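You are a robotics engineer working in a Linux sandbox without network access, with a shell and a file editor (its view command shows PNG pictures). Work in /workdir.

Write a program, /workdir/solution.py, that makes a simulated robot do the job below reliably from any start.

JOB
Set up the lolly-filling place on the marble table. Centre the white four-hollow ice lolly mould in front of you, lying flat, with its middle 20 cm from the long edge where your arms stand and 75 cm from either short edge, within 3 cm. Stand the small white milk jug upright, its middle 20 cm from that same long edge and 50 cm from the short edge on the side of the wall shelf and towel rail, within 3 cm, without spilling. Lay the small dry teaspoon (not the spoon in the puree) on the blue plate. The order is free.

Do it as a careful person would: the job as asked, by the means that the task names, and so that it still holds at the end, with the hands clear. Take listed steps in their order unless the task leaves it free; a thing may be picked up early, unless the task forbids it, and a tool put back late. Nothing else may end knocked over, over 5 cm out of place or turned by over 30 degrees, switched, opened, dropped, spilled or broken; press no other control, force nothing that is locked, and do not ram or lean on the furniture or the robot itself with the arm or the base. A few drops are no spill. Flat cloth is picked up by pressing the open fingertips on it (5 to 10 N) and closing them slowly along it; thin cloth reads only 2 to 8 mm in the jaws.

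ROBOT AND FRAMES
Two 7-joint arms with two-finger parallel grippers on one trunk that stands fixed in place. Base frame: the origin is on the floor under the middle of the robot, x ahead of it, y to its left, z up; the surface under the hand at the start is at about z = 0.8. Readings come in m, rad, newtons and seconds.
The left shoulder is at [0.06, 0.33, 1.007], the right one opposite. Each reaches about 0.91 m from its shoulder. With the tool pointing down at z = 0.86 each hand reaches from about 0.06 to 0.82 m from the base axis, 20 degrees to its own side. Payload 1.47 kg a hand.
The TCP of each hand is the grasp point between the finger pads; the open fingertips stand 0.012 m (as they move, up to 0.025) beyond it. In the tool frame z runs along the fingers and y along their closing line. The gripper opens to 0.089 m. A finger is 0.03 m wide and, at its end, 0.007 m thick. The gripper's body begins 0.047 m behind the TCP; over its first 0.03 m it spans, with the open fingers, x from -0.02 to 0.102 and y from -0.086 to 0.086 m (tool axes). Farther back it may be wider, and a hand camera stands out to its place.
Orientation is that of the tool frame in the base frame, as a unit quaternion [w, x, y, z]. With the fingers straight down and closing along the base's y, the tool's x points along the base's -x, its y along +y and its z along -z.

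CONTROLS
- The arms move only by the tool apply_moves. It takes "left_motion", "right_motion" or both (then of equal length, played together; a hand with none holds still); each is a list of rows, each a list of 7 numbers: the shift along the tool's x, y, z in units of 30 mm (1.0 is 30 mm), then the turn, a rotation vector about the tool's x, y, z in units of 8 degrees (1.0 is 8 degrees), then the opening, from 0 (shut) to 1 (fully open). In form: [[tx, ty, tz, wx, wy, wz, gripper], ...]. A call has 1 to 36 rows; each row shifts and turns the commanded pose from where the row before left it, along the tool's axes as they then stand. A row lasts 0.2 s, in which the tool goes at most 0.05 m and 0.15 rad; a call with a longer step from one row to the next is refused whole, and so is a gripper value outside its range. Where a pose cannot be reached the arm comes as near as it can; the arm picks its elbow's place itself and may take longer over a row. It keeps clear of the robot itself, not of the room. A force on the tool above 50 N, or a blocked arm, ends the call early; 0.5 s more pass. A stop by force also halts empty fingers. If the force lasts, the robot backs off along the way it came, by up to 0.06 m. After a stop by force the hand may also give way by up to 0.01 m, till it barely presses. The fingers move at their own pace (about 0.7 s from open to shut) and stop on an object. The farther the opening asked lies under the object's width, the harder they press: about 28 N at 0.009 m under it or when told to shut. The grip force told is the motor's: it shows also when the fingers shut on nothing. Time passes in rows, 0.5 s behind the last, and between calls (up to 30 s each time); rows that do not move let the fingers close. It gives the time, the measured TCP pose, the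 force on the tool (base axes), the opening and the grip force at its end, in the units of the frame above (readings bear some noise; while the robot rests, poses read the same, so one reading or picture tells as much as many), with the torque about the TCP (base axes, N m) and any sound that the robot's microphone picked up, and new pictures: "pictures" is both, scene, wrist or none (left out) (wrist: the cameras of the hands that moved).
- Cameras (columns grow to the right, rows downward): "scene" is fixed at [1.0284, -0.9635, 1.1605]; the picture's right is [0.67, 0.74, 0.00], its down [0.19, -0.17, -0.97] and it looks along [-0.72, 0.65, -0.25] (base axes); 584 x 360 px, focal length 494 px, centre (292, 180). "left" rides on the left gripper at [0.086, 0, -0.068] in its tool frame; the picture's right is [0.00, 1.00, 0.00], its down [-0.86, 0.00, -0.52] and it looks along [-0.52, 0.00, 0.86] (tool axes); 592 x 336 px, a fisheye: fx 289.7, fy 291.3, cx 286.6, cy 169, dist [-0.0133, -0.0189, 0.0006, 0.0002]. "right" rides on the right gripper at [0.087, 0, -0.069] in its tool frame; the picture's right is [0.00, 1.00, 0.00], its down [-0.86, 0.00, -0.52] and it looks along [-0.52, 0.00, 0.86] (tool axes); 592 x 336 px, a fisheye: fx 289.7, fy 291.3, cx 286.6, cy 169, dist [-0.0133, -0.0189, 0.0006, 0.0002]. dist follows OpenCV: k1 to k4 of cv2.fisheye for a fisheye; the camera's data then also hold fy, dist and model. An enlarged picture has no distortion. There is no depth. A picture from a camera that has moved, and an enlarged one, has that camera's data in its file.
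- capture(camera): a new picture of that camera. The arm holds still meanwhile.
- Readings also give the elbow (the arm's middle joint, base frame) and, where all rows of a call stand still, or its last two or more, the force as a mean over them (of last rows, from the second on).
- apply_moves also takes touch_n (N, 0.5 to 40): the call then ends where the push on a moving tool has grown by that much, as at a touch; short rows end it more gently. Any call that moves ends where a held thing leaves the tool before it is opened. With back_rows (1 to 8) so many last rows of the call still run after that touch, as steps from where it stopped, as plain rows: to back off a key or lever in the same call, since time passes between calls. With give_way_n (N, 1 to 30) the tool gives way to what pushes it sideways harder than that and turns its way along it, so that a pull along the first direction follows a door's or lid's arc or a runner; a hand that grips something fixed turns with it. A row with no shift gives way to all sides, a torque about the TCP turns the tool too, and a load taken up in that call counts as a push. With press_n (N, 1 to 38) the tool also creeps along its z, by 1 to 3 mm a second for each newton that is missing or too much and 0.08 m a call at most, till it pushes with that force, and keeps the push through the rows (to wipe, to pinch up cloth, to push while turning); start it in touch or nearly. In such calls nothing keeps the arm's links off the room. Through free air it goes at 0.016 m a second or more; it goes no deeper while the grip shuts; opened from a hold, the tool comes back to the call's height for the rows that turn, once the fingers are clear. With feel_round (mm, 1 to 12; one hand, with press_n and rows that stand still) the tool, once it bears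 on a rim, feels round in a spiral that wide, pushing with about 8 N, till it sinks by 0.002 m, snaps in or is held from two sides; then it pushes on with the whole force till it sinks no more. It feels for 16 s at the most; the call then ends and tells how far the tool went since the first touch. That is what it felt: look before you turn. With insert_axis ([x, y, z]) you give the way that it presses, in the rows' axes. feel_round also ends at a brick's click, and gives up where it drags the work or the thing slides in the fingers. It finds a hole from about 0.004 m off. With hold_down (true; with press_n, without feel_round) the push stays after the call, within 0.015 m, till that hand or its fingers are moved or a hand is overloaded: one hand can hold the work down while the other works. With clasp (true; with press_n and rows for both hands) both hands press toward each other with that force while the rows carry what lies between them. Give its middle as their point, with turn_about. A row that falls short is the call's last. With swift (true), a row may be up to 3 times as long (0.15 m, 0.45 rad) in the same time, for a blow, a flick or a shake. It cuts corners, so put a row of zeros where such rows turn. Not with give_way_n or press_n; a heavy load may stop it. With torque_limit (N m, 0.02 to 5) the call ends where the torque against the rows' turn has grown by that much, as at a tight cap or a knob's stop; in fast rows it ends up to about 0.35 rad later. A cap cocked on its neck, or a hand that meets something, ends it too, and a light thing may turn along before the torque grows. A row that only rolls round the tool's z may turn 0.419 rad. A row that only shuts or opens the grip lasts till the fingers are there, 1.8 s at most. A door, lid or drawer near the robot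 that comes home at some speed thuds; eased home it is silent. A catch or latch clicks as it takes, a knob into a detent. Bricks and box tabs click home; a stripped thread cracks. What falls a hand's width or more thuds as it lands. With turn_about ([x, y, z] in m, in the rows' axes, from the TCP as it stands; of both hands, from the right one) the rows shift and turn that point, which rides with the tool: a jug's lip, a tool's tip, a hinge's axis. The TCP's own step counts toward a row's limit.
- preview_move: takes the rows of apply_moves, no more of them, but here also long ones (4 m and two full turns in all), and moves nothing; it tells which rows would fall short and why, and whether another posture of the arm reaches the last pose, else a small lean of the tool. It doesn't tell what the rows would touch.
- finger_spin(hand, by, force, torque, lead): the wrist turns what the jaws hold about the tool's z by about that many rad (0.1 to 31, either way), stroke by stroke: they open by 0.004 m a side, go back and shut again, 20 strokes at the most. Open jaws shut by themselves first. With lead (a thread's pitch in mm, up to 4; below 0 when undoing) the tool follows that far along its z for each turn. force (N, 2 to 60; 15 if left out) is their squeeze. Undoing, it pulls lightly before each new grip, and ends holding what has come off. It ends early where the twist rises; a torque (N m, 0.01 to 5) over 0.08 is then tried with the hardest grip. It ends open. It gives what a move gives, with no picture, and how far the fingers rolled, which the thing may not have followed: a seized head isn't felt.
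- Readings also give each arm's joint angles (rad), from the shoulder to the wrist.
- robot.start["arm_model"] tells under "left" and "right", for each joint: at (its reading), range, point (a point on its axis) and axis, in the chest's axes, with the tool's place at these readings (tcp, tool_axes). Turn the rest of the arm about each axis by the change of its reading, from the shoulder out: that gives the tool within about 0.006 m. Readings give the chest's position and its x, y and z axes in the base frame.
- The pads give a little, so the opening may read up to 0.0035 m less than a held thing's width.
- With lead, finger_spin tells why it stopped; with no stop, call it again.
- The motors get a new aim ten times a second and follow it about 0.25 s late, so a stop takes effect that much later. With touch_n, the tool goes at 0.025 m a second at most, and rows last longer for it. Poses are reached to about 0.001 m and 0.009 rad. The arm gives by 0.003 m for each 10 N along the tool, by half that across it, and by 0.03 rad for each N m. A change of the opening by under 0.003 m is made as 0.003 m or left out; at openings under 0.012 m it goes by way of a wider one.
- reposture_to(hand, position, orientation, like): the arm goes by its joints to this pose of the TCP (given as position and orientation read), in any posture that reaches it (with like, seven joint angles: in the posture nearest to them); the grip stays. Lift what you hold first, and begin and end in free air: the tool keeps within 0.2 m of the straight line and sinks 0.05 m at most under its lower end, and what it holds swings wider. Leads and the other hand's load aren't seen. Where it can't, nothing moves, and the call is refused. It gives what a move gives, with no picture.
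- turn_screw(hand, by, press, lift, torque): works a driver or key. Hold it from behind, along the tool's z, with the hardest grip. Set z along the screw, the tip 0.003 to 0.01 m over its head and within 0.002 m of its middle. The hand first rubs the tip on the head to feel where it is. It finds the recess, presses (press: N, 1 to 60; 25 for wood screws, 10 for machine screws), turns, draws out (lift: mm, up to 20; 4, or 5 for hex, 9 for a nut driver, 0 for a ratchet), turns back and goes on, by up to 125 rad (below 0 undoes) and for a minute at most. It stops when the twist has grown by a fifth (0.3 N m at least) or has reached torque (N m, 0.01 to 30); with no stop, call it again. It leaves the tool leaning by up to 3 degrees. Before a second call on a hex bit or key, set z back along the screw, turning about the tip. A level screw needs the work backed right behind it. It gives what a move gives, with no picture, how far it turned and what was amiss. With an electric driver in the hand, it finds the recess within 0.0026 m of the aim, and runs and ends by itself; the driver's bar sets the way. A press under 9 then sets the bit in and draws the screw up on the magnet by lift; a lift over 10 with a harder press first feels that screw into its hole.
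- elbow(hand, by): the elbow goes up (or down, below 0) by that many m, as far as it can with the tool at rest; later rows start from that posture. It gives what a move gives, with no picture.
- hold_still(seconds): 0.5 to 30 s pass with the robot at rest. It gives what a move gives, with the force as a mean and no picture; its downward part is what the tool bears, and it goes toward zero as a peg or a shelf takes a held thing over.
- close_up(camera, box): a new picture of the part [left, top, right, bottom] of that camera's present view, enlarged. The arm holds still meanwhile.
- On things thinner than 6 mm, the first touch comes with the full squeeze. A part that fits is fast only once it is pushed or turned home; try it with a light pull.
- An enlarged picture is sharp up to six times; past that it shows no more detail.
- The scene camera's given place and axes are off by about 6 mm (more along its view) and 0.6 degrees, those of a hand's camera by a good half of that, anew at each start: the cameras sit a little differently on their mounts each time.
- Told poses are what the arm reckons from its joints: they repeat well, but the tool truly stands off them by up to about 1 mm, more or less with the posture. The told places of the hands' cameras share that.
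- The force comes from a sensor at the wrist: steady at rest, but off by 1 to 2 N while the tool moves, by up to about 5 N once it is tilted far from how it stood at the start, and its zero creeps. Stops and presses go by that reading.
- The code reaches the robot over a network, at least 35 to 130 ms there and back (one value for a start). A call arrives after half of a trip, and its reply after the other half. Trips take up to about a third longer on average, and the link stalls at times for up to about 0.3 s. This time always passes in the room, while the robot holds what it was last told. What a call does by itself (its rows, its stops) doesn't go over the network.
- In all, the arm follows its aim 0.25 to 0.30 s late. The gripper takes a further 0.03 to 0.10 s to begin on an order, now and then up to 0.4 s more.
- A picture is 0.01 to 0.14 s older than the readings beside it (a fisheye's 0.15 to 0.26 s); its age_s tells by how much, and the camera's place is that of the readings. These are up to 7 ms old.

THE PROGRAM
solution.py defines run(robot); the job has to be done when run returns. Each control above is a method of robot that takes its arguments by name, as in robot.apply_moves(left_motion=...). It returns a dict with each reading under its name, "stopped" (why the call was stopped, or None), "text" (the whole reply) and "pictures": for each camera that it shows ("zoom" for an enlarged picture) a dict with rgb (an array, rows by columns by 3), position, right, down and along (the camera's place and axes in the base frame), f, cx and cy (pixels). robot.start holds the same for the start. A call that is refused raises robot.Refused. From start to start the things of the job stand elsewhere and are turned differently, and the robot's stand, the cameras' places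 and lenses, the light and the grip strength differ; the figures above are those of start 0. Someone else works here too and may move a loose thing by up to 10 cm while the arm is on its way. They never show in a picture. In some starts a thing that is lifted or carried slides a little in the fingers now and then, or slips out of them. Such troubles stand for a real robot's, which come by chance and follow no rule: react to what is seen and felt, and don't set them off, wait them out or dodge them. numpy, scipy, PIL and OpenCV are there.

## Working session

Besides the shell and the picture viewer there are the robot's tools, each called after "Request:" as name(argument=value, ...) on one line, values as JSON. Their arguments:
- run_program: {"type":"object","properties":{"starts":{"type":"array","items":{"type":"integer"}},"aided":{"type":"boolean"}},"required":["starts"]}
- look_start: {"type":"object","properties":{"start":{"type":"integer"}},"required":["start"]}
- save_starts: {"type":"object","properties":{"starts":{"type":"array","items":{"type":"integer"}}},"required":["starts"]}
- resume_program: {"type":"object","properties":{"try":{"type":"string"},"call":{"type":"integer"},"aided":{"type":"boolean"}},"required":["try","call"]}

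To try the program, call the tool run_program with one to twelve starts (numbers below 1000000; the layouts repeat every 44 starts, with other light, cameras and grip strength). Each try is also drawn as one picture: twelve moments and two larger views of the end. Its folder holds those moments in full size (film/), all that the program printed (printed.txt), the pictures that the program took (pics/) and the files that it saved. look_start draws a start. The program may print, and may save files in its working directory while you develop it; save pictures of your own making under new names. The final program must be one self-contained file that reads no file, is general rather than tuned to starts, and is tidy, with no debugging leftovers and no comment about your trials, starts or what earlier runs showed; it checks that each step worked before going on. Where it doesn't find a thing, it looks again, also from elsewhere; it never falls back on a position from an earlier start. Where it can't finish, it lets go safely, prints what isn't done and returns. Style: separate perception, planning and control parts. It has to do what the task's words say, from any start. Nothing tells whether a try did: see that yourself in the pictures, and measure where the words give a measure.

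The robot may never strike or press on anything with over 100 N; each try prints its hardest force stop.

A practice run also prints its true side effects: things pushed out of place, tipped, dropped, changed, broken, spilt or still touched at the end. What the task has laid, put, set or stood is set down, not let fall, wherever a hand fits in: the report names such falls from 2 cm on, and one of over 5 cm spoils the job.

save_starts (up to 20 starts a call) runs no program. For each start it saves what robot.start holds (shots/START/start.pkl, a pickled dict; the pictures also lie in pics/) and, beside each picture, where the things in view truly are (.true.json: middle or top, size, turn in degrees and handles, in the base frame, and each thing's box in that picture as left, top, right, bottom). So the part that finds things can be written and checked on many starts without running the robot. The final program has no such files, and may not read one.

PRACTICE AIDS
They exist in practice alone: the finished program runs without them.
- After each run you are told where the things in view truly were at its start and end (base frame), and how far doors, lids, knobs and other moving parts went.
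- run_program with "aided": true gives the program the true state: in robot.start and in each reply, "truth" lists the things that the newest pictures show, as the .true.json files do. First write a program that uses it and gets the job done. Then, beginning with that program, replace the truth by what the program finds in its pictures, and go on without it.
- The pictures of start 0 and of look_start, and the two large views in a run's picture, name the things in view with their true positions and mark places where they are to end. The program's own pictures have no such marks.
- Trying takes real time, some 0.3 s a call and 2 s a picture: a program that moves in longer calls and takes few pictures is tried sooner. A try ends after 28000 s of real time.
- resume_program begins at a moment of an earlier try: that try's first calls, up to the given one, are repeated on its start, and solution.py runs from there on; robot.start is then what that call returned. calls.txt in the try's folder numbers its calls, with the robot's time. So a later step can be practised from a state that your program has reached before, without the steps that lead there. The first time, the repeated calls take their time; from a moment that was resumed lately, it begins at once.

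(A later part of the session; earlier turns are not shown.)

Request:
run_program(starts=[91,93,100,103,107,112], aided=true)

```text
start 91: the program ran to its end; ended at 570 s after 252 calls; force stops 0; side effects: teaspoon was let fall 2 cm into its place; picture: runs/023_start91/film.png
truly, at the start (base frame, m): milk jug middle [0.3, -0.368, 0.85], turned -90.0 degrees; marble table top [0.6, 0.05, 0.8], turned -90.0 degrees; teaspoon middle [0.65, -0.2, 0.807], turned -90.0 degrees; dessert plate top [0.38, 0.33, 0.806], turned -90.0 degrees; ice lolly mould middle [0.604, -0.022, 0.813], turned -137.0 degrees; lolly stick middle [0.514, -0.335, 0.821], turned -87.0 degrees; lolly stick middle [0.534, -0.335, 0.821], turned -92.0 degrees; lolly stick middle [0.555, -0.335, 0.821], turned -88.0 degrees; saucer middle [0.545, -0.335, 0.81], turned -90.0 degrees; lolly stick middle [0.576, -0.335, 0.821], turned -94.0 degrees; side plate middle [0.38, 0.33, 0.81], turned -90.0 degrees; spoon middle [0.619, 0.246, 0.857], turned -50.0 degrees; bowl middle [0.652, 0.207, 0.837], turned -90.0 degrees; silicone spatula middle [0.57, -0.57, 0.806], turned -8.0 degrees
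truly, at the end (base frame, m): milk jug middle [0.3, -0.368, 0.85], turned -90.0 degrees; marble table top [0.6, 0.05, 0.8], turned -90.0 degrees; teaspoon middle [0.386, 0.33, 0.813], turned 8.0 degrees; dessert plate top [0.38, 0.33, 0.806], turned -90.0 degrees; ice lolly mould middle [0.604, -0.022, 0.813], turned -137.0 degrees; dial middle [0.52, 0.52, 0.848], turned to 0.0 degrees (shut 0.0, open 355.0); banana middle [0.5, 0.68, 0.819], turned -78.0 degrees; kitchen timer middle [0.52, 0.52, 0.817], turned -102.0 degrees; side plate middle [0.38, 0.33, 0.81], turned -90.0 degrees; silicone spatula middle [0.57, -0.57, 0.806], turned -8.0 degrees; lolly stick middle [0.514, -0.335, 0.821], turned -87.0 degrees; lolly stick middle [0.534, -0.335, 0.821], turned -92.0 degrees; lolly stick middle [0.555, -0.335, 0.821], turned -88.0 degrees; saucer middle [0.545, -0.335, 0.81], turned -90.0 degrees; lolly stick middle [0.576, -0.335, 0.821], turned -94.0 degrees
truly, parts that move: dial turns from 0 (shut) to 355 (open) degrees: 0 at the start, 0 to 0 on the way, 0 at the end; kitchen scale tare button slides from 0 (shut) to 2 (open) mm: -0 at the start, -0 to -0 on the way, -0 at the end
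DROP at [ 0.0059 -0.1087] 0.109 radial -78 lift 0.03
teaspoon: it does not show where it was
teaspoon: not made out from above, looking from other sides
  truth ([0.297, -0.19, 0.807], -172.0) belief (array([ 0.2984, -0.1896]), -172, np.float64(0.7), 0.0)
episode 0 done True goes 3
DROP at [0.0683 0.0941] 0.116 radial 66 lift 0.033
  truth ([0.296, 0.256, 0.807], -73.0) belief (array([0.2975, 0.2582]), -74, np.float64(0.6), 0.0)
teaspoon: not made out from above, looking from other sides
teaspoon: the jaws closed to 0 mm, which is not its width
teaspoon: not made out from above, looking from other sides
teaspoon: not made out from above, looking from other sides
teaspoon: the jaws closed to 0 mm, which is not its width
teaspoon: not made out from above, looking from other sides
episode 1 done True goes 4
DROP at [-0.0026  0.1062] 0.106 radial 97 lift 0.033
  truth ([0.387, 0.22, 0.807], 3.0) belief (array([0.3874, 0.2187]), 2, np.float64(0.66), 0.0)
teaspoon: the jaws closed to 0 mm, which is not its width
teaspoon: the jaws closed to 0 mm, which is not its width
episode 2 done True goes 4
no target
DROP at [-0.0038 -0.001 ] 0.004 radial -5 lift 0.033
  truth ([0.386, 0.33, 0.813], 8.0) belief (array([0.3871, 0.3293]), 8, np.float64(0.65), 0.007)
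episode 3 done True goes 0

start 93: the program ran to its end; ended at 1042 s after 561 calls; force stops 0; side effects: teaspoon was let fall 2 cm into its place; picture: runs/023_start93/film.png
truly, at the start (base frame, m): milk jug middle [0.3, -0.268, 0.85], turned -90.0 degrees; marble table top [0.6, 0.15, 0.8], turned -90.0 degrees; teaspoon middle [0.65, -0.1, 0.807], turned -90.0 degrees; dessert plate top [0.38, 0.43, 0.806], turned -90.0 degrees; ice lolly mould middle [0.604, 0.078, 0.813], turned -137.0 degrees; lolly stick middle [0.514, -0.235, 0.821], turned -87.0 degrees; lolly stick middle [0.534, -0.235, 0.821], turned -92.0 degrees; lolly stick middle [0.555, -0.235, 0.821], turned -88.0 degrees; saucer middle [0.545, -0.235, 0.81], turned -90.0 degrees; lolly stick middle [0.576, -0.235, 0.821], turned -94.0 degrees; side plate middle [0.38, 0.43, 0.81], turned -90.0 degrees; spoon middle [0.619, 0.346, 0.857], turned -50.0 degrees; bowl middle [0.652, 0.307, 0.837], turned -90.0 degrees; silicone spatula middle [0.57, -0.47, 0.806], turned -8.0 degrees
truly, at the end (base frame, m): milk jug middle [0.3, -0.268, 0.85], turned -90.0 degrees; marble table top [0.6, 0.15, 0.8], turned -90.0 degrees; teaspoon middle [0.388, 0.438, 0.813], turned -30.0 degrees; dessert plate top [0.386, 0.434, 0.806], turned -87.0 degrees; ice lolly mould middle [0.604, 0.078, 0.813], turned -137.0 degrees; dial middle [0.52, 0.62, 0.848], turned to 0.0 degrees (shut 0.0, open 355.0); side plate middle [0.386, 0.434, 0.81], turned -87.0 degrees; kitchen timer middle [0.52, 0.62, 0.817], turned -102.0 degrees; banana middle [0.5, 0.78, 0.819], turned -78.0 degrees; silicone spatula middle [0.57, -0.47, 0.806], turned -8.0 degrees
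truly, parts that move: dial turns from 0 (shut) to 355 (open) degrees: 0 at the start, 0 to 0 on the way, 0 at the end
t show where it was
teaspoon: not made out from above, looking from other sides
teaspoon: the jaws closed to 0 mm, which is not its width
teaspoon: the jaws closed to 0 mm, which is not its width
teaspoon: not made out from above, looking from other sides
teaspoon: it does not show where it was
teaspoon: not made out from above, looking from other sides
teaspoon: the jaws closed to 0 mm, which is not its width
teaspoon: the jaws closed to 0 mm, which is not its width
teaspoon: it does not show where it was
teaspoon: not made out from above, looking from other sides
teaspoon: the jaws closed to 0 mm, which is not its width
teaspoon: the jaws closed to 0 mm, which is not its width
teaspoon: it does not show where it was
teaspoon: not made out from above, looking from other sides
teaspoon: the jaws closed to 0 mm, which is not its width
teaspoon: the jaws closed to 0 mm, which is not its width
episode 0 done True goes 23
DROP at [-0.0903 -0.0566] 0.107 radial 97 lift 0.033
teaspoon: not made out from above, looking from other sides
  truth ([0.296, 0.355, 0.807], -44.0) belief (array([0.2927, 0.3572]), -45, np.float64(0.47), 0.0)
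teaspoon: not made out from above, looking from other sides
teaspoon: the jaws closed to 0 mm, which is not its width
teaspoon: not made out from above, looking from other sides
teaspoon: not made out from above, looking from other sides
teaspoon: not made out from above, looking from other sides
teaspoon: it does not show where it was
teaspoon: the slide was stopped short
teaspoon: not made out from above, looking from other sides
episode 1 done True goes 8
DROP at [-0.1012 -0.0347] 0.107 radial 107 lift 0.033
  truth ([0.273, 0.393, 0.807], -55.0) belief (array([0.272 , 0.3939]), -56, np.float64(0.53), 0.0)
teaspoon: the jaws closed to 0 mm, which is not its width
teaspoon: not made out from above, looking from other sides
teaspoon: it does not show where it was
teaspoon: not made out from above, looking from other sides
teaspoon: not made out from above, looking from other sides
teaspoon: not made out from above, looking from other sides
teaspoon: it does not show where it was
teaspoon: it slipped out of the fingers
teaspoon: it slipped out of the fingers
teaspoon: not made out from above, looking from other sides
episode 2 done True goes 7
no target
DROP at [-0.0031 -0.0046] 0.006 radial -89 lift 0.033
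  truth ([0.388, 0.438, 0.813], -30.0) belief (array([0.3865, 0.4404]), -30, np.float64(0.68), 0.007)
episode 3 done True goes 0

start 100: the program ran to its end; ended at 576 s after 274 calls; force stops 0; side effects: teaspoon was let fall 3 cm into its place; picture: runs/023_start100/film.png
truly, at the start (base frame, m): milk jug middle [0.3, -0.418, 0.85], turned -90.0 degrees; marble table top [0.6, 0.0, 0.8], turned -90.0 degrees; teaspoon middle [0.65, -0.25, 0.807], turned -90.0 degrees; dessert plate top [0.38, 0.28, 0.806], turned -90.0 degrees; ice lolly mould middle [0.604, -0.072, 0.813], turned -137.0 degrees; spoon middle [0.619, 0.196, 0.857], turned -50.0 degrees; bowl middle [0.652, 0.157, 0.837], turned -90.0 degrees; side plate middle [0.38, 0.28, 0.81], turned -90.0 degrees; lolly stick middle [0.514, -0.385, 0.821], turned -87.0 degrees; lolly stick middle [0.534, -0.385, 0.821], turned -92.0 degrees; lolly stick middle [0.555, -0.385, 0.821], turned -88.0 degrees; saucer middle [0.545, -0.385, 0.81], turned -90.0 degrees; lolly stick middle [0.576, -0.385, 0.821], turned -94.0 degrees; lettuce middle [0.808, 0.119, 0.844], turned -90.0 degrees; dial middle [0.52, 0.47, 0.848], turned to 0.0 degrees (shut 0.0, open 355.0); kitchen timer middle [0.52, 0.47, 0.817], turned -102.0 degrees
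truly, at the end (base frame, m): milk jug middle [0.3, -0.418, 0.85], turned -90.0 degrees; marble table top [0.6, 0.0, 0.8], turned -90.0 degrees; teaspoon middle [0.378, 0.279, 0.813], turned 174.0 degrees; dessert plate top [0.38, 0.28, 0.806], turned -90.0 degrees; ice lolly mould middle [0.604, -0.072, 0.813], turned -137.0 degrees; banana middle [0.5, 0.63, 0.819], turned -78.0 degrees; dial middle [0.52, 0.47, 0.848], turned to 0.0 degrees (shut 0.0, open 355.0); kitchen timer middle [0.52, 0.47, 0.817], turned -102.0 degrees; lolly stick middle [0.514, -0.385, 0.821], turned -87.0 degrees; lolly stick middle [0.534, -0.385, 0.821], turned -92.0 degrees; silicone spatula middle [0.57, -0.62, 0.806], turned -8.0 degrees; lolly stick middle [0.555, -0.385, 0.821], turned -88.0 degrees; saucer middle [0.545, -0.385, 0.81], turned -90.0 degrees; lolly stick middle [0.576, -0.385, 0.821], turned -94.0 degrees; side plate middle [0.38, 0.28, 0.81], turned -90.0 degrees
truly, parts that move: dial turns from 0 (shut) to 355 (open) degrees: 0 at the start, 0 to 0 on the way, 0 at the end; kitchen scale tare button slides from 0 (shut) to 2 (open) mm: -0 at the start, -0 to -0 on the way, -0 at the end
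DROP at [-0.0144 -0.1275] 0.128 radial -101 lift 0.03
  truth ([0.373, 0.15, 0.807], 166.0) belief (array([0.377 , 0.1491]), 165, np.float64(0.61), 0.0)
episode 0 done True goes 3
DROP at [0.0205 0.1119] 0.114 radial -108 lift 0.033
  truth ([0.358, 0.168, 0.807], 170.0) belief (array([0.3573, 0.1679]), 170, np.float64(0.61), 0.0)
teaspoon: the jaws closed to 0 mm, which is not its width
teaspoon: the jaws closed to 0 mm, which is not its width
episode 1 done True goes 4
DROP at [ 0.0076 -0.1093] 0.11 radial -105 lift 0.033
teaspoon: not made out from above, looking from other sides
  truth ([0.392, 0.181, 0.807], -179.0) belief (array([0.3916, 0.181 ]), 180, np.float64(0.41), 0.0)
teaspoon: not made out from above, looking from other sides
teaspoon: the jaws closed to 0 mm, which is not its width
teaspoon: not made out from above, looking from other sides
teaspoon: not made out from above, looking from other sides
teaspoon: the jaws closed to 0 mm, which is not its width
teaspoon: not made out from above, looking from other sides
teaspoon: not made out from above, looking from other sides
teaspoon: not made out from above, looking from other sides
episode 2 done True goes 4
no target
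DROP at [-0.0001 -0.0002] 0.0 radial 81 lift 0.033
  truth ([0.378, 0.279, 0.813], 174.0) belief (array([0.3773, 0.2788]), 174, np.float64(0.71), 0.007)
episode 3 done True goes 0

start 103: the program ran to its end; ended at 383 s after 168 calls; force stops 0; side effects: teaspoon was let fall 3 cm into its place; picture: runs/023_start103/film.png
truly, at the start (base frame, m): milk jug middle [0.3, -0.318, 0.85], turned -90.0 degrees; marble table top [0.6, 0.1, 0.8], turned -90.0 degrees; teaspoon middle [0.65, -0.15, 0.807], turned -90.0 degrees; dessert plate top [0.38, 0.38, 0.806], turned -90.0 degrees; ice lolly mould middle [0.604, 0.028, 0.813], turned -137.0 degrees; lolly stick middle [0.514, -0.285, 0.821], turned -87.0 degrees; lolly stick middle [0.534, -0.285, 0.821], turned -92.0 degrees; lolly stick middle [0.555, -0.285, 0.821], turned -88.0 degrees; saucer middle [0.545, -0.285, 0.81], turned -90.0 degrees; lolly stick middle [0.576, -0.285, 0.821], turned -94.0 degrees; side plate middle [0.38, 0.38, 0.81], turned -90.0 degrees; spoon middle [0.619, 0.296, 0.857], turned -50.0 degrees; bowl middle [0.652, 0.257, 0.837], turned -90.0 degrees
truly, at the end (base frame, m): milk jug middle [0.3, -0.318, 0.85], turned -90.0 degrees; marble table top [0.6, 0.1, 0.8], turned -90.0 degrees; teaspoon middle [0.378, 0.381, 0.813], turned -134.0 degrees; dessert plate top [0.38, 0.38, 0.806], turned -90.0 degrees; ice lolly mould middle [0.604, 0.028, 0.813], turned -137.0 degrees; dial middle [0.52, 0.57, 0.848], turned to 0.0 degrees (shut 0.0, open 355.0); kitchen timer middle [0.52, 0.57, 0.817], turned -102.0 degrees; side plate middle [0.38, 0.38, 0.81], turned -90.0 degrees; banana middle [0.5, 0.73, 0.819], turned -78.0 degrees; silicone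 spatula middle [0.57, -0.52, 0.806], turned -8.0 degrees; lolly stick middle [0.514, -0.285, 0.821], turned -87.0 degrees
truly, parts that move: dial turns from 0 (shut) to 355 (open) degrees: 0 at the start, 0 to 0 on the way, 0 at the end
DROP at [-0.0115 -0.1083] 0.109 radial 81 lift 0.03
teaspoon: it slipped out of the fingers
teaspoon: not made out from above, looking from other sides
  truth ([0.374, 0.079, 0.807], 53.0) belief (array([0.3717, 0.0782]), 51, np.float64(0.65), 0.0)
episode 0 done True goes 2
DROP at [0.1006 0.0548] 0.115 radial -102 lift 0.033
teaspoon: it slipped out of the fingers
  truth ([0.379, 0.38, 0.813], 170.0) belief (array([0.3781, 0.3834]), 168, np.float64(0.61), 0.007)
episode 1 done True goes 0
DROP at [ 0.0779 -0.0816] 0.113 radial -117 lift 0.033
  truth ([0.462, 0.301, 0.807], -147.0) belief (array([0.4613, 0.3015]), -148, np.float64(0.61), 0.0)
teaspoon: the jaws closed to 0 mm, which is not its width
teaspoon: the jaws closed to 0 mm, which is not its width
episode 2 done True goes 4
no target
DROP at [-0.0023  0.0007] 0.002 radial 61 lift 0.033
  truth ([0.378, 0.381, 0.813], -134.0) belief (array([0.3773, 0.382 ]), -132, np.float64(0.65), 0.007)
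episode 3 done True goes 0

start 107: the program ran to its end; ended at 497 s after 245 calls; force stops 0; side effects: none; picture: runs/023_start107/film.png
truly, at the start (base frame, m): milk jug middle [0.3, -0.318, 0.85], turned -90.0 degrees; marble table top [0.6, 0.1, 0.8], turned -90.0 degrees; teaspoon middle [0.65, -0.15, 0.807], turned -90.0 degrees; dessert plate top [0.38, 0.38, 0.806], turned -90.0 degrees; ice lolly mould middle [0.604, 0.028, 0.813], turned -137.0 degrees; lolly stick middle [0.514, -0.285, 0.821], turned -87.0 degrees; lolly stick middle [0.534, -0.285, 0.821], turned -92.0 degrees; lolly stick middle [0.555, -0.285, 0.821], turned -88.0 degrees; saucer middle [0.545, -0.285, 0.81], turned -90.0 degrees; lolly stick middle [0.576, -0.285, 0.821], turned -94.0 degrees; side plate middle [0.38, 0.38, 0.81], turned -90.0 degrees; spoon middle [0.619, 0.296, 0.857], turned -50.0 degrees; bowl middle [0.652, 0.257, 0.837], turned -90.0 degrees; silicone spatula middle [0.57, -0.52, 0.806], turned -8.0 degrees
truly, at the end (base frame, m): milk jug middle [0.3, -0.318, 0.85], turned -90.0 degrees; marble table top [0.6, 0.1, 0.8], turned -90.0 degrees; teaspoon middle [0.382, 0.382, 0.813], turned 4.0 degrees; dessert plate top [0.38, 0.38, 0.806], turned -90.0 degrees; ice lolly mould middle [0.604, 0.028, 0.813], turned -137.0 degrees; dial middle [0.52, 0.57, 0.848], turned to 0.0 degrees (shut 0.0, open 355.0); kitchen timer middle [0.52, 0.57, 0.817], turned -102.0 degrees; side plate middle [0.38, 0.38, 0.81], turned -90.0 degrees; banana middle [0.5, 0.73, 0.819], turned -78.0 degrees; silicone spatula middle [0.57, -0.52, 0.806], turned -8.0 degrees; lolly stick middle [0.514, -0.285, 0.821], turned -87.0 degrees
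truly, parts that move: dial turns from 0 (shut) to 355 (open) degrees: 0 at the start, 0 to 0 on the way, 0 at the end
DROP at [ 0.034  -0.0825] 0.089 radial 100 lift 0.03
teaspoon: it does not show where it was
  truth ([0.629, -0.202, 0.807], -94.0) belief (array([ 0.6304, -0.1987]), -94, np.float64(0.7), 0.0)
teaspoon: it slipped out of the fingers
teaspoon: it slipped out of the fingers
episode 0 done True goes 4
DROP at [0.0549 0.0919] 0.107 radial 105 lift 0.033
  truth ([0.316, 0.284, 0.807], -24.0) belief (array([0.3143, 0.2853]), -25, np.float64(0.59), 0.0)
teaspoon: the jaws closed to 0 mm, which is not its width
teaspoon: the jaws closed to 0 mm, which is not its width
episode 1 done True goes 4
DROP at [0.0308 0.0997] 0.104 radial 104 lift 0.033
  truth ([0.356, 0.274, 0.807], -4.0) belief (array([0.357 , 0.2738]), -5, np.float64(0.68), 0.0)
teaspoon: the jaws closed to 0 mm, which is not its width
teaspoon: the jaws closed to 0 mm, which is not its width
teaspoon: not made out from above, looking from other sides
teaspoon: not made out from above, looking from other sides
episode 2 done True goes 4
no target
DROP at [-0.0009  0.0019] 0.002 radial -111 lift 0.033
  truth ([0.382, 0.382, 0.813], 4.0) belief (array([0.3831, 0.3825]), 4, np.float64(0.66), 0.007)
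episode 3 done True goes 0

start 112: the program ran to its end; ended at 385 s after 185 calls; force stops 0; side effects: teaspoon was let fall 3 cm into its place; picture: runs/023_start112/film.png
truly, at the start (base frame, m): milk jug middle [0.3, -0.268, 0.85], turned -90.0 degrees; marble table top [0.6, 0.15, 0.8], turned -90.0 degrees; teaspoon middle [0.65, -0.1, 0.807], turned -90.0 degrees; dessert plate top [0.38, 0.43, 0.806], turned -90.0 degrees; ice lolly mould middle [0.604, 0.078, 0.813], turned -137.0 degrees; spoon middle [0.619, 0.346, 0.857], turned -50.0 degrees; lolly stick middle [0.514, -0.235, 0.821], turned -87.0 degrees; bowl middle [0.652, 0.307, 0.837], turned -90.0 degrees; lolly stick middle [0.534, -0.235, 0.821], turned -92.0 degrees; side plate middle [0.38, 0.43, 0.81], turned -90.0 degrees; lolly stick middle [0.555, -0.235, 0.821], turned -88.0 degrees; saucer middle [0.545, -0.235, 0.81], turned -90.0 degrees; lolly stick middle [0.576, -0.235, 0.821], turned -94.0 degrees; lettuce middle [0.808, 0.27, 0.844], turned -90.0 degrees
truly, at the end (base frame, m): milk jug middle [0.3, -0.268, 0.85], turned -90.0 degrees; marble table top [0.6, 0.15, 0.8], turned -90.0 degrees; teaspoon middle [0.382, 0.438, 0.813], turned -49.0 degrees; dessert plate top [0.375, 0.438, 0.806], turned -87.0 degrees; ice lolly mould middle [0.604, 0.078, 0.813], turned -137.0 degrees; dial middle [0.52, 0.62, 0.848], turned to 0.0 degrees (shut 0.0, open 355.0); side plate middle [0.375, 0.438, 0.81], turned -87.0 degrees; kitchen timer middle [0.52, 0.62, 0.817], turned -102.0 degrees; banana middle [0.5, 0.78, 0.819], turned -78.0 degrees; silicone spatula middle [0.57, -0.47, 0.806], turned -8.0 degrees
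truly, parts that move: dial turns from 0 (shut) to 355 (open) degrees: 0 at the start, 0 to 0 on the way, 0 at the end
DROP at [ 0.0088 -0.087 ] 0.087 radial 69 lift 0.03
  truth ([0.389, 0.336, 0.82], -11.0) belief (array([0.3855, 0.3352]), -10, np.float64(0.64), 0.007)
teaspoon: it slipped out of the fingers
episode 0 done True goes 3
DROP at [-0.1052 -0.0387] 0.112 radial 104 lift 0.033
  truth ([0.267, 0.409, 0.807], -64.0) belief (array([0.2658, 0.4097]), -63, np.float64(0.63), 0.0)
teaspoon: it does not show where it was
teaspoon: not made out from above, looking from other sides
episode 1 done True goes 2
DROP at [-0.11    0.0005] 0.11 radial 111 lift 0.033
  truth ([0.259, 0.422, 0.807], -72.0) belief (array([0.2582, 0.4216]), -72, np.float64(0.67), 0.0)
teaspoon: the jaws closed to 0 mm, which is not its width
teaspoon: not made out from above, looking from other sides
episode 2 done True goes 2
no target
DROP at [0.009  0.0016] 0.009 radial -69 lift 0.033
  truth ([0.382, 0.438, 0.813], -49.0) belief (array([0.3783, 0.439 ]), -51, np.float64(0.74), 0.007)
episode 3 done True goes 0
```

```bash
cd /workdir; awk '/episode 0/{exit} {print}' runs/023_start93/trace.txt | grep -E "PLAN|>>>|v 0.008|v 0.015|match teaspoon|unmoved|look" | sed 's/np\.//g; s/array//g' | cut -c1-150 | awk '/  look/{printf "%s ", $2; next} {print}' | head -170
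```

```text
1 2 3 4 5 6 7 8 9 10 11 12   match teaspoon 12 True (0.61, ([ 0.6503, -0.0989]), -89, 0.0)
PLAN teaspoon ('left', 0.0, (0.008, 0), ([25.,  0.]), 'floor', 0.0, False_, 0.55, True, 2.89, ([0.3822, 0.4303]), -14, float64(0.030000000000000006))
13   match teaspoon 1 True (0.8, ([ 0.649 , -0.0996]), -90, 0.0)
>>> DROP at [ 0.0064 -0.1093] 0.109 radial 71 lift 0.03
14   unmoved True
15   unmoved True
left to [ 0.6494 -0.0969  0.824 ] v 0.008 t 3.0 err [0.0004 0.0011 0.0046] stopped in row 16 (left hand): the force on the tool changed [-0.2, -0.2, 0
16   match teaspoon 1 True (0.69, ([0.3843, 0.3231]), -15, 0.0)
>>>   truth ([0.385, 0.321, 0.807], -14.0) belief (([0.3843, 0.3231]), -15, float64(0.69), 0.0)
PLAN teaspoon ('left', 0.0, (-0.012, 0), ([0., 0.]), 'floor', 0.02, True_, 0.71, True, 1.44, ([0.3822, 0.4303]), -15, float64(0.03000000000000002))
17   match teaspoon 1 True (0.64, ([0.3844, 0.3234]), -15, 0.0)
18   unmoved True
19   unmoved True
left to [0.3728 0.3264 0.8465] v 0.008 t 4.0 err [ 0.     -0.0006 -0.0001]  [-0.3, -0.8, -0.1] 0.022 q7 -0.452 elb 1.2969 123.4 
>>> teaspoon: the jaws closed to 0 mm, which is not its width
20   match teaspoon 1 True (0.66, ([0.3846, 0.3234]), -14, 0.0)
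PLAN teaspoon ('left', 0.0, (-0.03, 0), ([0., 0.]), 'floor', 0.02, True_, 1.01, True, 1.73, ([0.3822, 0.4303]), -14, float64(0.03000000000000002))
21   match teaspoon 1 True (0.6, ([0.3823, 0.3235]), -15, 0.0)
22   unmoved True
23   unmoved True
left to [0.3533 0.3311 0.8465] v 0.008 t 4.0 err [-0.0003 -0.0008 -0.0007]  [0.0, -0.4, -0.2] 0.022 q7 -0.483 elb 1.29 140.6 
>>> teaspoon: the jaws closed to 0 mm, which is not its width
24   match teaspoon 1 True (0.6, ([0.3826, 0.3233]), -15, 0.0)
PLAN teaspoon ('left', 0.0, (0.053, 0), ([0., 0.]), 'floor', 0.0, False_, 0.01, False, -4.4, ([0.3826, 0.2833]), -15, 0.0)
25   match teaspoon 1 True (0.53, ([0.3826, 0.3255]), -17, 0.0)
26   unmoved False
>>> teaspoon: it does not show where it was
27   match teaspoon 1 False (0.53, ([0.3824, 0.3259]), -17, 0.0)
>>> teaspoon: not made out from above, looking from other sides
28 29 30   match teaspoon 3 True (0.6, ([0.3834, 0.3226]), -14, 0.0)
PLAN teaspoon ('left', 0.0, (0.008, 0), ([0., 0.]), 'floor', 0.02, True_, 1.61, True, 2.35, ([0.3822, 0.4303]), -14, float64(0.03000000000000002))
31   match teaspoon 1 True (0.61, ([0.3828, 0.3235]), -15, 0.0)
32   unmoved True
33   unmoved True
left to [0.3905 0.3215 0.8465] v 0.008 t 4.0 err [ 0.0003  0.0006 -0.0011]  [0.0, -0.3, 0.2] 0.022 q7 -0.422 elb 1.2988 178.6 
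>>> teaspoon: the jaws closed to 0 mm, which is not its width
34   match teaspoon 1 True (0.63, ([0.3834, 0.3233]), -15, 0.0)
PLAN teaspoon ('left', 0.0, (-0.012, 0), ([0., 0.]), 'floor', 0.02, True_, 1.16, True, 1.89, ([0.3822, 0.4303]), -15, float64(0.03000000000000002))
35   match teaspoon 1 True (0.66, ([0.3831, 0.3235]), -15, 0.0)
36   unmoved True
37   unmoved True
left to [0.3715 0.3266 0.8465] v 0.008 t 4.0 err [0.0001 0.     0.0005]  [0.1, -0.3, -0.3] 0.022 q7 -0.48 elb 1.294 195.8 
>>> teaspoon: the jaws closed to 0 mm, which is not its width
38   match teaspoon 1 True (0.64, ([0.3836, 0.3234]), -15, 0.0)
PLAN teaspoon ('left', 0.0, (0.053, 0), ([0., 0.]), 'floor', 0.0, False_, 0.46, False, -3.95, ([0.3836, 0.2834]), -15, 0.0)
39   match teaspoon 1 True (0.53, ([0.383 , 0.3241]), -16, 0.0)
40   unmoved False
>>> teaspoon: it does not show where it was
41   match teaspoon 1 False (0.53, ([0.3836, 0.3233]), -16, 0.0)
>>> teaspoon: not made out from above, looking from other sides
42 43 44   match teaspoon 3 True (0.6, ([0.3839, 0.3228]), -14, 0.0)
PLAN teaspoon ('left', 0.0, (0.008, 0), ([0., 0.]), 'floor', 0.02, True_, 2.06, True, 2.8, ([0.3822, 0.4303]), -14, float64(0.03000000000000002))
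45   match teaspoon 1 True (0.6, ([0.3845, 0.3225]), -15, 0.0)
46   unmoved True
47   unmoved True
left to [0.3922 0.3205 0.8465] v 0.008 t 4.0 err [-0.0003  0.0005 -0.0001]  [0.0, -0.3, 0.0] 0.022 q7 -0.456 elb 1.2969 233.6 
>>> teaspoon: the jaws closed to 0 mm, which is not its width
48   match teaspoon 1 True (0.6, ([0.3823, 0.3238]), -15, 0.0)
PLAN teaspoon ('left', 0.0, (-0.03, 0), ([0., 0.]), 'floor', 0.02, True_, 1.46, True, 2.18, ([0.3822, 0.4303]), -15, float64(0.03000000000000002))
49   match teaspoon 1 True (0.59, ([0.3823, 0.323 ]), -15, 0.0)
50   unmoved True
51   unmoved True
left to [0.3533 0.3308 0.8465] v 0.008 t 4.0 err [ 0.0001  0.     -0.0004]  [-0.4, -0.4, -0.3] 0.022 q7 -0.562 elb 1.2861 251.1 
>>> teaspoon: the jaws closed to 0 mm, which is not its width
52   match teaspoon 1 True (0.59, ([0.3833, 0.3234]), -15, 0.0)
PLAN teaspoon ('left', 0.0, (0.053, 0), ([0., 0.]), 'floor', 0.0, False_, 0.91, False, -3.5, ([0.3833, 0.2834]), -15, 0.0)
53   match teaspoon 1 False (0.59, ([0.3833, 0.3234]), -15, 0.0)
>>> teaspoon: not made out from above, looking from other sides
54 55 56   match teaspoon 3 True (0.6, ([0.383 , 0.3232]), -14, 0.0)
57   unmoved False
>>> teaspoon: it does not show where it was
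58   match teaspoon 1 False (0.6, ([0.3829, 0.323 ]), -14, 0.0)
>>> teaspoon: not made out from above, looking from other sides
59 60 61   match teaspoon 3 True (0.57, ([0.3833, 0.3227]), -14, 0.0)
PLAN teaspoon ('left', 0.0, (0.008, 0), ([0., 0.]), 'floor', 0.02, True_, 2.51, True, 3.25, ([0.3822, 0.4303]), -14, float64(0.03000000000000002))
62   match teaspoon 1 True (0.64, ([0.3828, 0.3236]), -14, 0.0)
63   unmoved True
64   unmoved True
left to [0.3905 0.3216 0.8465] v 0.008 t 4.0 err [ 0.0007  0.0001 -0.0001]  [-0.1, -0.3, -0.1] 0.0224 q7 -0.56 elb 1.2912 303.7 
>>> teaspoon: the jaws closed to 0 mm, which is not its width
65   match teaspoon 1 True (0.59, ([0.381 , 0.3244]), -14, 0.0)
PLAN teaspoon ('left', 0.0, (-0.012, 0), ([0., 0.]), 'floor', 0.02, True_, 1.61, True, 2.33, ([0.3822, 0.4303]), -14, float64(0.03000000000000002))
66   match teaspoon 1 True (0.61, ([0.3835, 0.3232]), -14, 0.0)
67   unmoved True
68   unmoved True
left to [0.3719 0.3262 0.8465] v 0.008 t 4.0 err [ 0.0004  0.0006 -0.0008]  [0.1, -0.5, -0.1] 0.022 q7 -0.623 elb 1.2841 320.7 
>>> teaspoon: the jaws closed to 0 mm, which is not its width
69   match teaspoon 1 True (0.63, ([0.384 , 0.3231]), -14, 0.0)
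PLAN teaspoon ('left', 0.0, (0.053, 0), ([0., 0.]), 'floor', 0.0, False_, 1.36, False, -3.06, ([0.384 , 0.2831]), -14, 0.0)
70   match teaspoon 1 False (0.63, ([0.384 , 0.3231]), -14, 0.0)
>>> teaspoon: not made out from above, looking from other sides
71 72 73   match teaspoon 3 True (0.6, ([0.3836, 0.3228]), -14, 0.0)
74   unmoved False
>>> teaspoon: it does not show where it was
75   match teaspoon 1 False (0.6, ([0.3834, 0.323 ]), -14, 0.0)
>>> teaspoon: not made out from above, looking from other sides
76 77 78   match teaspoon 3 True (0.59, ([0.3833, 0.3225]), -14, 0.0)
PLAN teaspoon ('left', 0.0, (0.008, 0), ([0., 0.]), 'floor', 0.02, True_, 2.96, True, 3.7, ([0.3822, 0.4303]), -14, float64(0.03000000000000002))
79   match teaspoon 1 True (0.64, ([0.3823, 0.3235]), -14, 0.0)
80   unmoved True
81   unmoved True
left to [0.39   0.3216 0.8465] v 0.008 t 4.0 err [ 0.0004  0.0006 -0.0001]  [-0.3, -0.4, 0.1] 0.0216 q7 -0.698 elb 1.273 373.8 
>>> teaspoon: the jaws closed to 0 mm, which is not its width
82   match teaspoon 1 True (0.6, ([0.3816, 0.3234]), -14, 0.0)
PLAN teaspoon ('left', 0.0, (-0.03, 0), ([0., 0.]), 'floor', 0.02, True_, 1.91, True, 2.63, ([0.3822, 0.4303]), -14, float64(0.03000000000000002))
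83   match teaspoon 1 True (0.56, ([0.3728, 0.3269]), -13, 0.0)
84   unmoved True
85   unmoved True
left to [0.3436 0.3338 0.8465] v 0.008 t 4.0 err [-0.0003  0.0002 -0.0008]  [-0.4, -0.7, -0.1] 0.022 q7 -0.777 elb 1.2501 391.4 
>>> teaspoon: the jaws closed to 0 mm, which is not its width
86   match teaspoon 1 True (0.51, ([0.3826, 0.3237]), -15, 0.0)
PLAN teaspoon ('left', 0.0, (0.053, 0), ([0., 0.]), 'floor', 0.0, False_, 1.81, False, -2.6, ([0.3826, 0.2837]), -15, 0.0)
87   match teaspoon 1 True (0.51, ([0.3887, 0.3213]), -14, 0.014)
88   unmoved False
>>> teaspoon: it does not show where it was
89   match teaspoon 1 False (0.51, ([0.3882, 0.3221]), -13, 0.014)
>>> teaspoon: not made out from above, looking from other sides
90 91 92   match teaspoon 3 True (0.59, ([0.3834, 0.3225]), -14, 0.0)
PLAN teaspoon ('left', 0.0, (-0.012, 0), ([0., 0.]), 'floor', 0.02, True_, 3.26, True, 3.98, ([0.3822, 0.4303]), -14, float64(0.03000000000000002))
93   match teaspoon 1 True (0.65, ([0.383 , 0.3234]), -14, 0.0)
94   unmoved True
95   unmoved True
left to [0.3714 0.3263 0.8465] v 0.008 t 4.0 err [-0.0001  0.0001  0.0004]  [-0.3, -0.5, 0.4] 0.022 q7 -0.791 elb 1.2561 429.9 
>>> teaspoon: the jaws closed to 0 mm, which is not its width
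96   match teaspoon 1 True (0.61, ([0.3835, 0.3236]), -14, 0.0)
PLAN teaspoon ('left', 0.0, (-0.03, 0), ([0., 0.]), 'floor', 0.02, True_, 2.36, True, 3.08, ([0.3822, 0.4303]), -14, float64(0.03000000000000002))
97   match teaspoon 1 True (0.59, ([0.3826, 0.3235]), -15, 0.0)
98   unmoved True
99   unmoved True
left to [0.3536 0.3311 0.8465] v 0.008 t 4.0 err [-0.0003  0.0006  0.0001]  [-0.1, -0.6, 0.1] 0.022 q7 -0.827 elb 1.2499 447.5 
>>> teaspoon: the jaws closed to 0 mm, which is not its width
100   match teaspoon 1 True (0.59, ([0.3825, 0.3237]), -15, 0.0)
PLAN teaspoon ('left', 0.0, (0.053, 0), ([0., 0.]), 'floor', 0.0, False_, 2.26, False, -2.15, ([0.3825, 0.2837]), -15, 0.0)
101   match teaspoon 1 True (0.5, ([0.3886, 0.3207]), -13, 0.014)
102   unmoved False
>>> teaspoon: it does not show where it was
103   match teaspoon 1 False (0.5, ([0.3881, 0.3208]), -13, 0.014)
>>> teaspoon: not made out from above, looking from other sides
104 105 106   match teaspoon 3 True (0.6, ([0.3834, 0.3229]), -13, 0.0)
PLAN teaspoon ('left', 0.0, (0.008, 0), ([0., 0.]), 'floor', 0.02, True_, 3.41, True, 4.15, ([0.3822, 0.4303]), -13, float64(0.03000000000000002))
107   match teaspoon 1 True (0.61, ([0.3851, 0.3228]), -15, 0.0)
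108   unmoved True
109   unmoved True
left to [0.3928 0.3208 0.8465] v 0.008 t 4.0 err [ 0.0004  0.0002 -0.0001]  [0.0, -0.6, 0.1] 0.0216 q7 -0.817 elb 1.2522 486.2 
>>> teaspoon: the jaws closed to 0 mm, which is not its width
110   match teaspoon 1 True (0.58, ([0.3829, 0.3237]), -14, 0.0)
PLAN teaspoon ('left', 0.0, (-0.012, 0), ([0., 0.]), 'floor', 0.02, True_, 2.51, True, 3.24, ([0.3822, 0.4303]), -14, float64(0.03000000000000002))
111   match teaspoon 1 True (0.64, ([0.3826, 0.3233]), -14, 0.0)
112   unmoved True
113   unmoved True
left to [0.371  0.3262 0.8465] v 0.008 t 4.0 err [-0.0001 -0.      0.0006]  [0.4, -0.8, -0.1] 0.022 q7 -0.841 elb 1.244 503.5 
>>> teaspoon: the jaws closed to 0 mm, which is not its width
114   match teaspoon 1 True (0.62, ([0.3815, 0.3241]), -14, 0.0)
PLAN teaspoon ('left', 0.0, (0.053, 0), ([0., 0.]), 'floor', 0.0, False_, 2.71, False, -1.7, ([0.3815, 0.2841]), -14, 0.0)
115   match teaspoon 1 True (0.51, ([0.3851, 0.3222]), -14, 0.007)
116   unmoved True
left to [0.4372 0.3092 0.8193] v 0.008 t 3.0 err [-0.0003  0.0006  0.0128] stopped in row 14 (left hand): the force on the tool changed [-0.1, -0.5, 0
left to [0.4329 0.271  0.8331] v 0.015 t None err [ 0.      0.0007 -0.0017]  [-0.6, 0.5, 3.9] 0.0 q7 -0.644 elb 1.2621 528.0 
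117   match teaspoon 1 True (0.5, ([0.3849, 0.2894]), -18, 0.007)
PLAN teaspoon ('left', 0.0, (0.008, 0), ([0., 0.]), 'floor', 0.0, False_, 1.26, True, 2.24, ([0.3822, 0.4303]), -18, float64(0.03000000000000002))
118   match teaspoon 1 True (0.63, ([0.3832, 0.2895]), -18, 0.0)
119   unmoved True
120   unmoved True
left to [0.3908 0.2867 0.82  ] v 0.008 t 3.0 err [-0.0001  0.      0.0055] stopped in row 14 (left hand): the force on the tool changed [-0.1, -0.9, 0
121 left to [0.3903 0.4281 0.819 ] v 0.008 t 3.5 err [ 0.     -0.0001  0.0137] stopped in row 16 (left hand): the force on the tool changed [0.0, -0.8, 0.
122   match teaspoon 1 True (0.74, ([0.3807, 0.4325]), -16, 0.007)
123 
```

```bash
cd /workdir; n=$(grep -n "slide was stopped" runs/023_start93/trace.txt | cut -d: -f1); sed -n $((n-14)),$((n+40))p runs/023_start93/trace.txt | sed 's/np\.//g; s/array//g' | cut -c1-230; grep -h "v 0.015" runs/02[0-3]*/trace.txt | cut -c1-170
```

```text
  match teaspoon 1 True (0.56, ([0.293 , 0.3552]), -44, 0.0)
== end of go
PLAN teaspoon ('left', 3.1, (0.053, 0), ([0., 0.]), 'floor', 0.0, False_, 0.12, False, -4.87, ([0.273 , 0.3206]), -44, 0.0)
left to [0.3308 0.3181 0.9643] v 0.2 t None err [-0.0003 -0.0007  0.0002]  [0.1, -0.4, -0.2] 0.0 q7 1.367 elb 1.0421 691.4 
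  look 152 left
    cand [(0.58, [0.291, 0.353], -40), (0.52, [0.306, 0.363], -61), (0.46, [0.297, 0.377], -66)]
  match teaspoon 1 True (0.58, ([0.2905, 0.353 ]), -40, 0.0)
left to [0.331  0.3188 0.8843] v 0.08 t None err [ 0.0001  0.     -0.0003]  [-0.2, -1.0, -0.1] 0.0 q7 1.45 elb 0.9952 694.1 
  look 153 left
    cand [(0.51, [0.303, 0.368], -63), (0.5, [0.41, 0.329], -163)]
  unmoved True
left to [0.3311 0.3188 0.8193] v 0.008 t 3.0 err [0.0001 0.0001 0.012 ] stopped in row 17 (left hand): the force on the tool changed [-0.1, -0.5, 0.2] 0.0 q7 1.492 elb 0.9909 703.1 
left to [0.3312 0.3189 0.8323] v 0.01 t None err [0.0002 0.0001 0.0001]  [0.1, -0.7, 0.3] 0.0 q7 1.492 elb 0.9909 703.8 
left to [0.3108 0.2835 0.8324] v 0.015 t None err [ 0.0017  0.0035 -0.0012] stopped in row 15 (left hand): the arm was blocked (forearm  [0.1, -0.5, 0.2] 0.0 q7 1.541 elb 0.9461 708.3 
>>> teaspoon: the slide was stopped short
left to [0.3125 0.287  0.9643] v 0.08 t None err [ 0.0004  0.0002 -0.1329] stopped in row 1 (left hand): the arm was blocked (forearm o [-0.1, -0.9, 0.0] 0.0 q7 1.541 elb 0.9461 709.0 
  look 154 left
    cand [(0.46, [0.318, 0.36], 144), (0.46, [0.318, 0.36], 144), (0.41, [0.306, 0.374], 136)]
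    cand [(0.41, [0.316, 0.357], 146), (0.41, [0.316, 0.357], 146), (0.37, [0.304, 0.37], 137)]
    cand [(0.37, [0.313, 0.354], 148), (0.37, [0.314, 0.354], 148), (0.35, [0.325, 0.346], -40)]
  match teaspoon 1 False (0.58, ([0.2746, 0.3239]), -44, 0.0)
>>> teaspoon: not made out from above, looking from other sides
left to [0.2746 0.3239 1.03  ] v 0.2 t None err [ 0.0385 -0.0362 -0.1993] stopped in row 1 (left hand): the arm was blocked (forearm o [-0.1, -0.8, -0.1] 0.058 q7 1.543 elb 0.9461 710.6 
left to [0.3131 0.2877 0.8607] v 0.05 t None err [ 0.0002  0.0004 -0.029 ] stopped in row 2 (left hand): the arm was blocked (arm near  [-0.3, -0.7, 0.2] 0.0888 q7 1.541 elb 0.9459 711.4 
  look 155 left
left to [0.2746 0.3239 1.03  ] v 0.2 t None err [ 0.0386 -0.0358 -0.1983] stopped in row 1 (left hand): the arm was blocked (arm near  [-0.3, -0.7, 0.2] 0.0888 q7 1.541 elb 0.9459 712.2 
left to [0.3132 0.2881 0.8617] v 0.05 t None err [-0.0003  0.0007 -0.0289] stopped in row 3 (left hand): the arm was blocked (forearm o [0.0, -1.1, -0.3] 0.0888 q7 1.543 elb 0.952 713.2 
  look 156 left
left to [0.2746 0.3239 1.03  ] v 0.2 t None err [ 0.0385 -0.0352 -0.1972] stopped in row 1 (left hand): the arm was blocked (forearm o [0.1, -0.8, 0.0] 0.0888 q7 1.545 elb 0.952 714.0 
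left to [0.3131 0.2887 0.8628] v 0.05 t None err [-0.0002  0.     -0.0302] stopped in row 2 (left hand): the arm was blocked (forearm o [0.2, -0.8, -0.2] 0.0888 q7 1.545 elb 0.953 714.8 
  look 157 left
    cand [(0.6, [0.284, 0.33], -33), (0.56, [0.275, 0.335], -31), (0.46, [0.321, 0.356], -55)]
  match teaspoon 3 True (0.6, ([0.2835, 0.3297]), -33, 0.0)
== end of go
PLAN teaspoon ('left', 0.0, (0.008, 0), ([0., 0.]), 'floor', 0.0, False_, 0.28, True, 1.32, ([0.3794, 0.4318]), -33, float64(0.03000000000000002))
left to [0.2902 0.3253 0.965 ] v 0.2 t None err [ 0.023  -0.0357 -0.1322] stopped in row 1 (left hand): the arm was blocked (forearm o [0.4, -1.3, 2.0] 0.026 q7 1.543 elb 0.9518 716.9 
left to [0.3132 0.2896 0.8628] v 0.05 t None err [ 0.0014  0.0013 -0.0285] stopped in row 3 (left hand): the arm was blocked; the comma [0.0, -1.0, -0.3] 0.022 q7 1.55 elb 0.9561 717.9 
PLAN teaspoon ('left', 0.0, (-0.012, 0), ([0., 0.]), 'floor', 0.0, False_, 0.33, True, 1.41, ([0.3794, 0.4318]), -33, float64(0.03000000000000002))
left to [0.2735 0.3362 0.965 ] v 0.2 t None err [ 0.0407 -0.045  -0.1306] stopped in row 2 (left hand): the arm was blocked (forearm o [0.0, -0.7, 0.0] 0.022 q7 1.541 elb 0.957 719.6 
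left to [0.3142 0.2912 0.8644] v 0.05 t None err [-0.0005  0.0008 -0.0246] stopped in row 4 (left hand): the arm was blocked (arm near  [-0.2, -1.1, 0.4] 0.022 q7 1.536 elb 0.961 720.8 
PLAN teaspoon ('left', 3.1, (-0.012, 0), ([0., 0.]), 'floor', 0.0, False_, 0.43, True, 1.48, ([0.3794, 0.4318]), -18, float64(0.03000000000000002))
left to [0.2735 0.3362 0.965 ] v 0.2 t None err [ 0.0367 -0.0398 -0.1141] stopped in row 3 (left hand): the arm was blocked; the comma [-0.2, -0.8, -0.1] 0.022 q7 1.532 elb 0.967 722.8 
left to [0.3102 0.2964 0.8809] v 0.05 t None err [-0.0001  0.0001 -0.0011]  [0.2, -0.8, -0.4] 0.022 q7 1.536 elb 0.999 724.8 
PLAN teaspoon ('left', 0.0, (-0.03, 0), ([0., 0.]), 'floor', 0.0, False_, 0.63, True, 1.77, ([0.3794, 0.4318]), -33, float64(0.03000000000000002))
left to [0.2584 0.346  0.965 ] v 0.2 t None err [ 0.0005 -0.0004  0.0008]  [-0.2, -0.7, -0.3] 0.022 q7 -1.127 elb 1.165 731.4 
  look 158 left
    cand [(0.63, [0.282, 0.33], -33), (0.63, [0.282, 0.33], -33), (0.43, [0.311, 0.36], -48)]
  match teaspoon 1 True (0.52, ([0.2817, 0.3297]), -33, 0.0)
left to [0.2564 0.3458 0.885 ] v 0.08 t None err [ 0.0003 -0.0005 -0.0003]  [0.1, -0.5, 0.0] 0.022 q7 -1.129 elb 1.1621 734.1 
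  look 159 left
    cand [(0.65, [0.284, 0.329], -33), (0.48, [0.274, 0.451], -104)]
  unmoved True
left to [0.2564 0.3458 0.845 ] v 0.025 t 4.0 err [-0.      0.0001  0.0001]  [0.1, -0.8, -0.2] 0.022 q7 -1.082 elb 1.189 737.2 
  look 160 left
    cand [(0.49, [0.274, 0.453], -99), (0.49, [0.276, 0.427], -85)]
right to [0.3753 0.108  0.8302] v 0.015 t None err [ 0.0008  0.0007 -0.0031]  [-0.2, 1.4, 3.4] 0.0 q7 0.368 elb 1.2499 243.4 
left to [0.3303 0.1218 0.8319] v 0.015 t None err [ 0.0005 -0.0001 -0.001 ]  [-1.0, 1.9, 4.0] 0.0 q7 0.602 elb 1.2999 286.6 
left to [0.2341 0.2244 0.8317] v 0.015 t None err [ 0.0011  0.0006 -0.0006]  [1.1, 0.8, 3.7] 0.0 q7 -0.536 elb 1.239 501.8 
right to [0.2505 0.2768 0.8327] v 0.015 t None err [ 0.0018  0.0003 -0.0018]  [1.1, 0.7, 3.2] 0.0 q7 -0.361 elb 1.18 297.1 
left to [0.3367 0.2813 0.8322] v 0.015 t None err [ 0.001   0.0004 -0.0008]  [0.0, 2.5, 5.5] 0.0 q7 2.334 elb 1.293 244.7 
left to [0.3741 0.219  0.8329] v 0.015 t None err [ 0.0003  0.0005 -0.0015]  [0.2, 1.7, 3.3] 0.0 q7 -0.047 elb 1.178 267.2 
left to [0.2709 0.2581 0.833 ] v 0.015 t None err [-0.0008  0.0013 -0.0013]  [0.0, 2.3, 3.4] 0.0 q7 -0.646 elb 1.117 391.9 
right to [0.3237 0.1781 0.8333] v 0.015 t None err [ 0.0003  0.0013 -0.0017]  [1.3, 0.2, 4.2] 0.0 q7 -0.775 elb 1.219 591.5 
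left to [0.2838 0.1428 0.8325] v 0.015 t None err [-0.0002  0.0011 -0.0012]  [1.1, -0.1, 2.3] 0.0 q7 0.213 elb 1.2891 250.4 
right to [0.4613 0.1402 0.8281] v 0.015 t None err [-0.0007  0.0018 -0.0006]  [0.1, 1.6, 3.4] 0.0 q7 -2.323 elb 1.209 479.1 
right to [0.4094 0.229  0.8338] v 0.015 t None err [ 0.0013  0.0027 -0.002 ]  [-0.4, 1.2, 5.4] 0.0 q7 0.895 elb 1.2139 290.0 
right to [0.3647 0.2223 0.8322] v 0.015 t None err [ 0.0002  0.0016 -0.0012]  [-0.2, 1.3, 3.0] 0.0 q7 -1.607 elb 1.2001 273.1 
left to [0.2875 0.2391 0.8277] v 0.015 t None err [ 0.0001  0.     -0.0008]  [0.5, 1.6, 3.4] 0.0 q7 0.634 elb 1.269 411.0 
right to [0.2757 0.1859 0.8326] v 0.015 t None err [-0.0002 -0.0001 -0.0024]  [1.3, 0.3, 2.8] 0.0 q7 -1.227 elb 1.1831 344.0 
right to [0.4603 0.1863 0.8316] v 0.015 t None err [ 0.0011 -0.0005 -0.0011]  [0.4, 0.2, 3.4] 0.0 q7 -2.618 elb 1.1539 482.1 
left to [0.4329 0.271  0.8331] v 0.015 t None err [ 0.      0.0007 -0.0017]  [-0.6, 0.5, 3.9] 0.0 q7 -0.644 elb 1.2621 528.0 
left to [0.3108 0.2835 0.8324] v 0.015 t None err [ 0.0017  0.0035 -0.0012] stopped in row 15 (left hand): the arm was blocked (forearm  [0.1, -0.5, 0.2] 0.0 q7 1.541 elb
left to [0.2131 0.4184 0.8277] v 0.015 t None err [ 0.0082  0.0147 -0.0007]  [1.1, -0.8, 3.2] 0.0 q7 -1.55 elb 1.225 880.6 
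```

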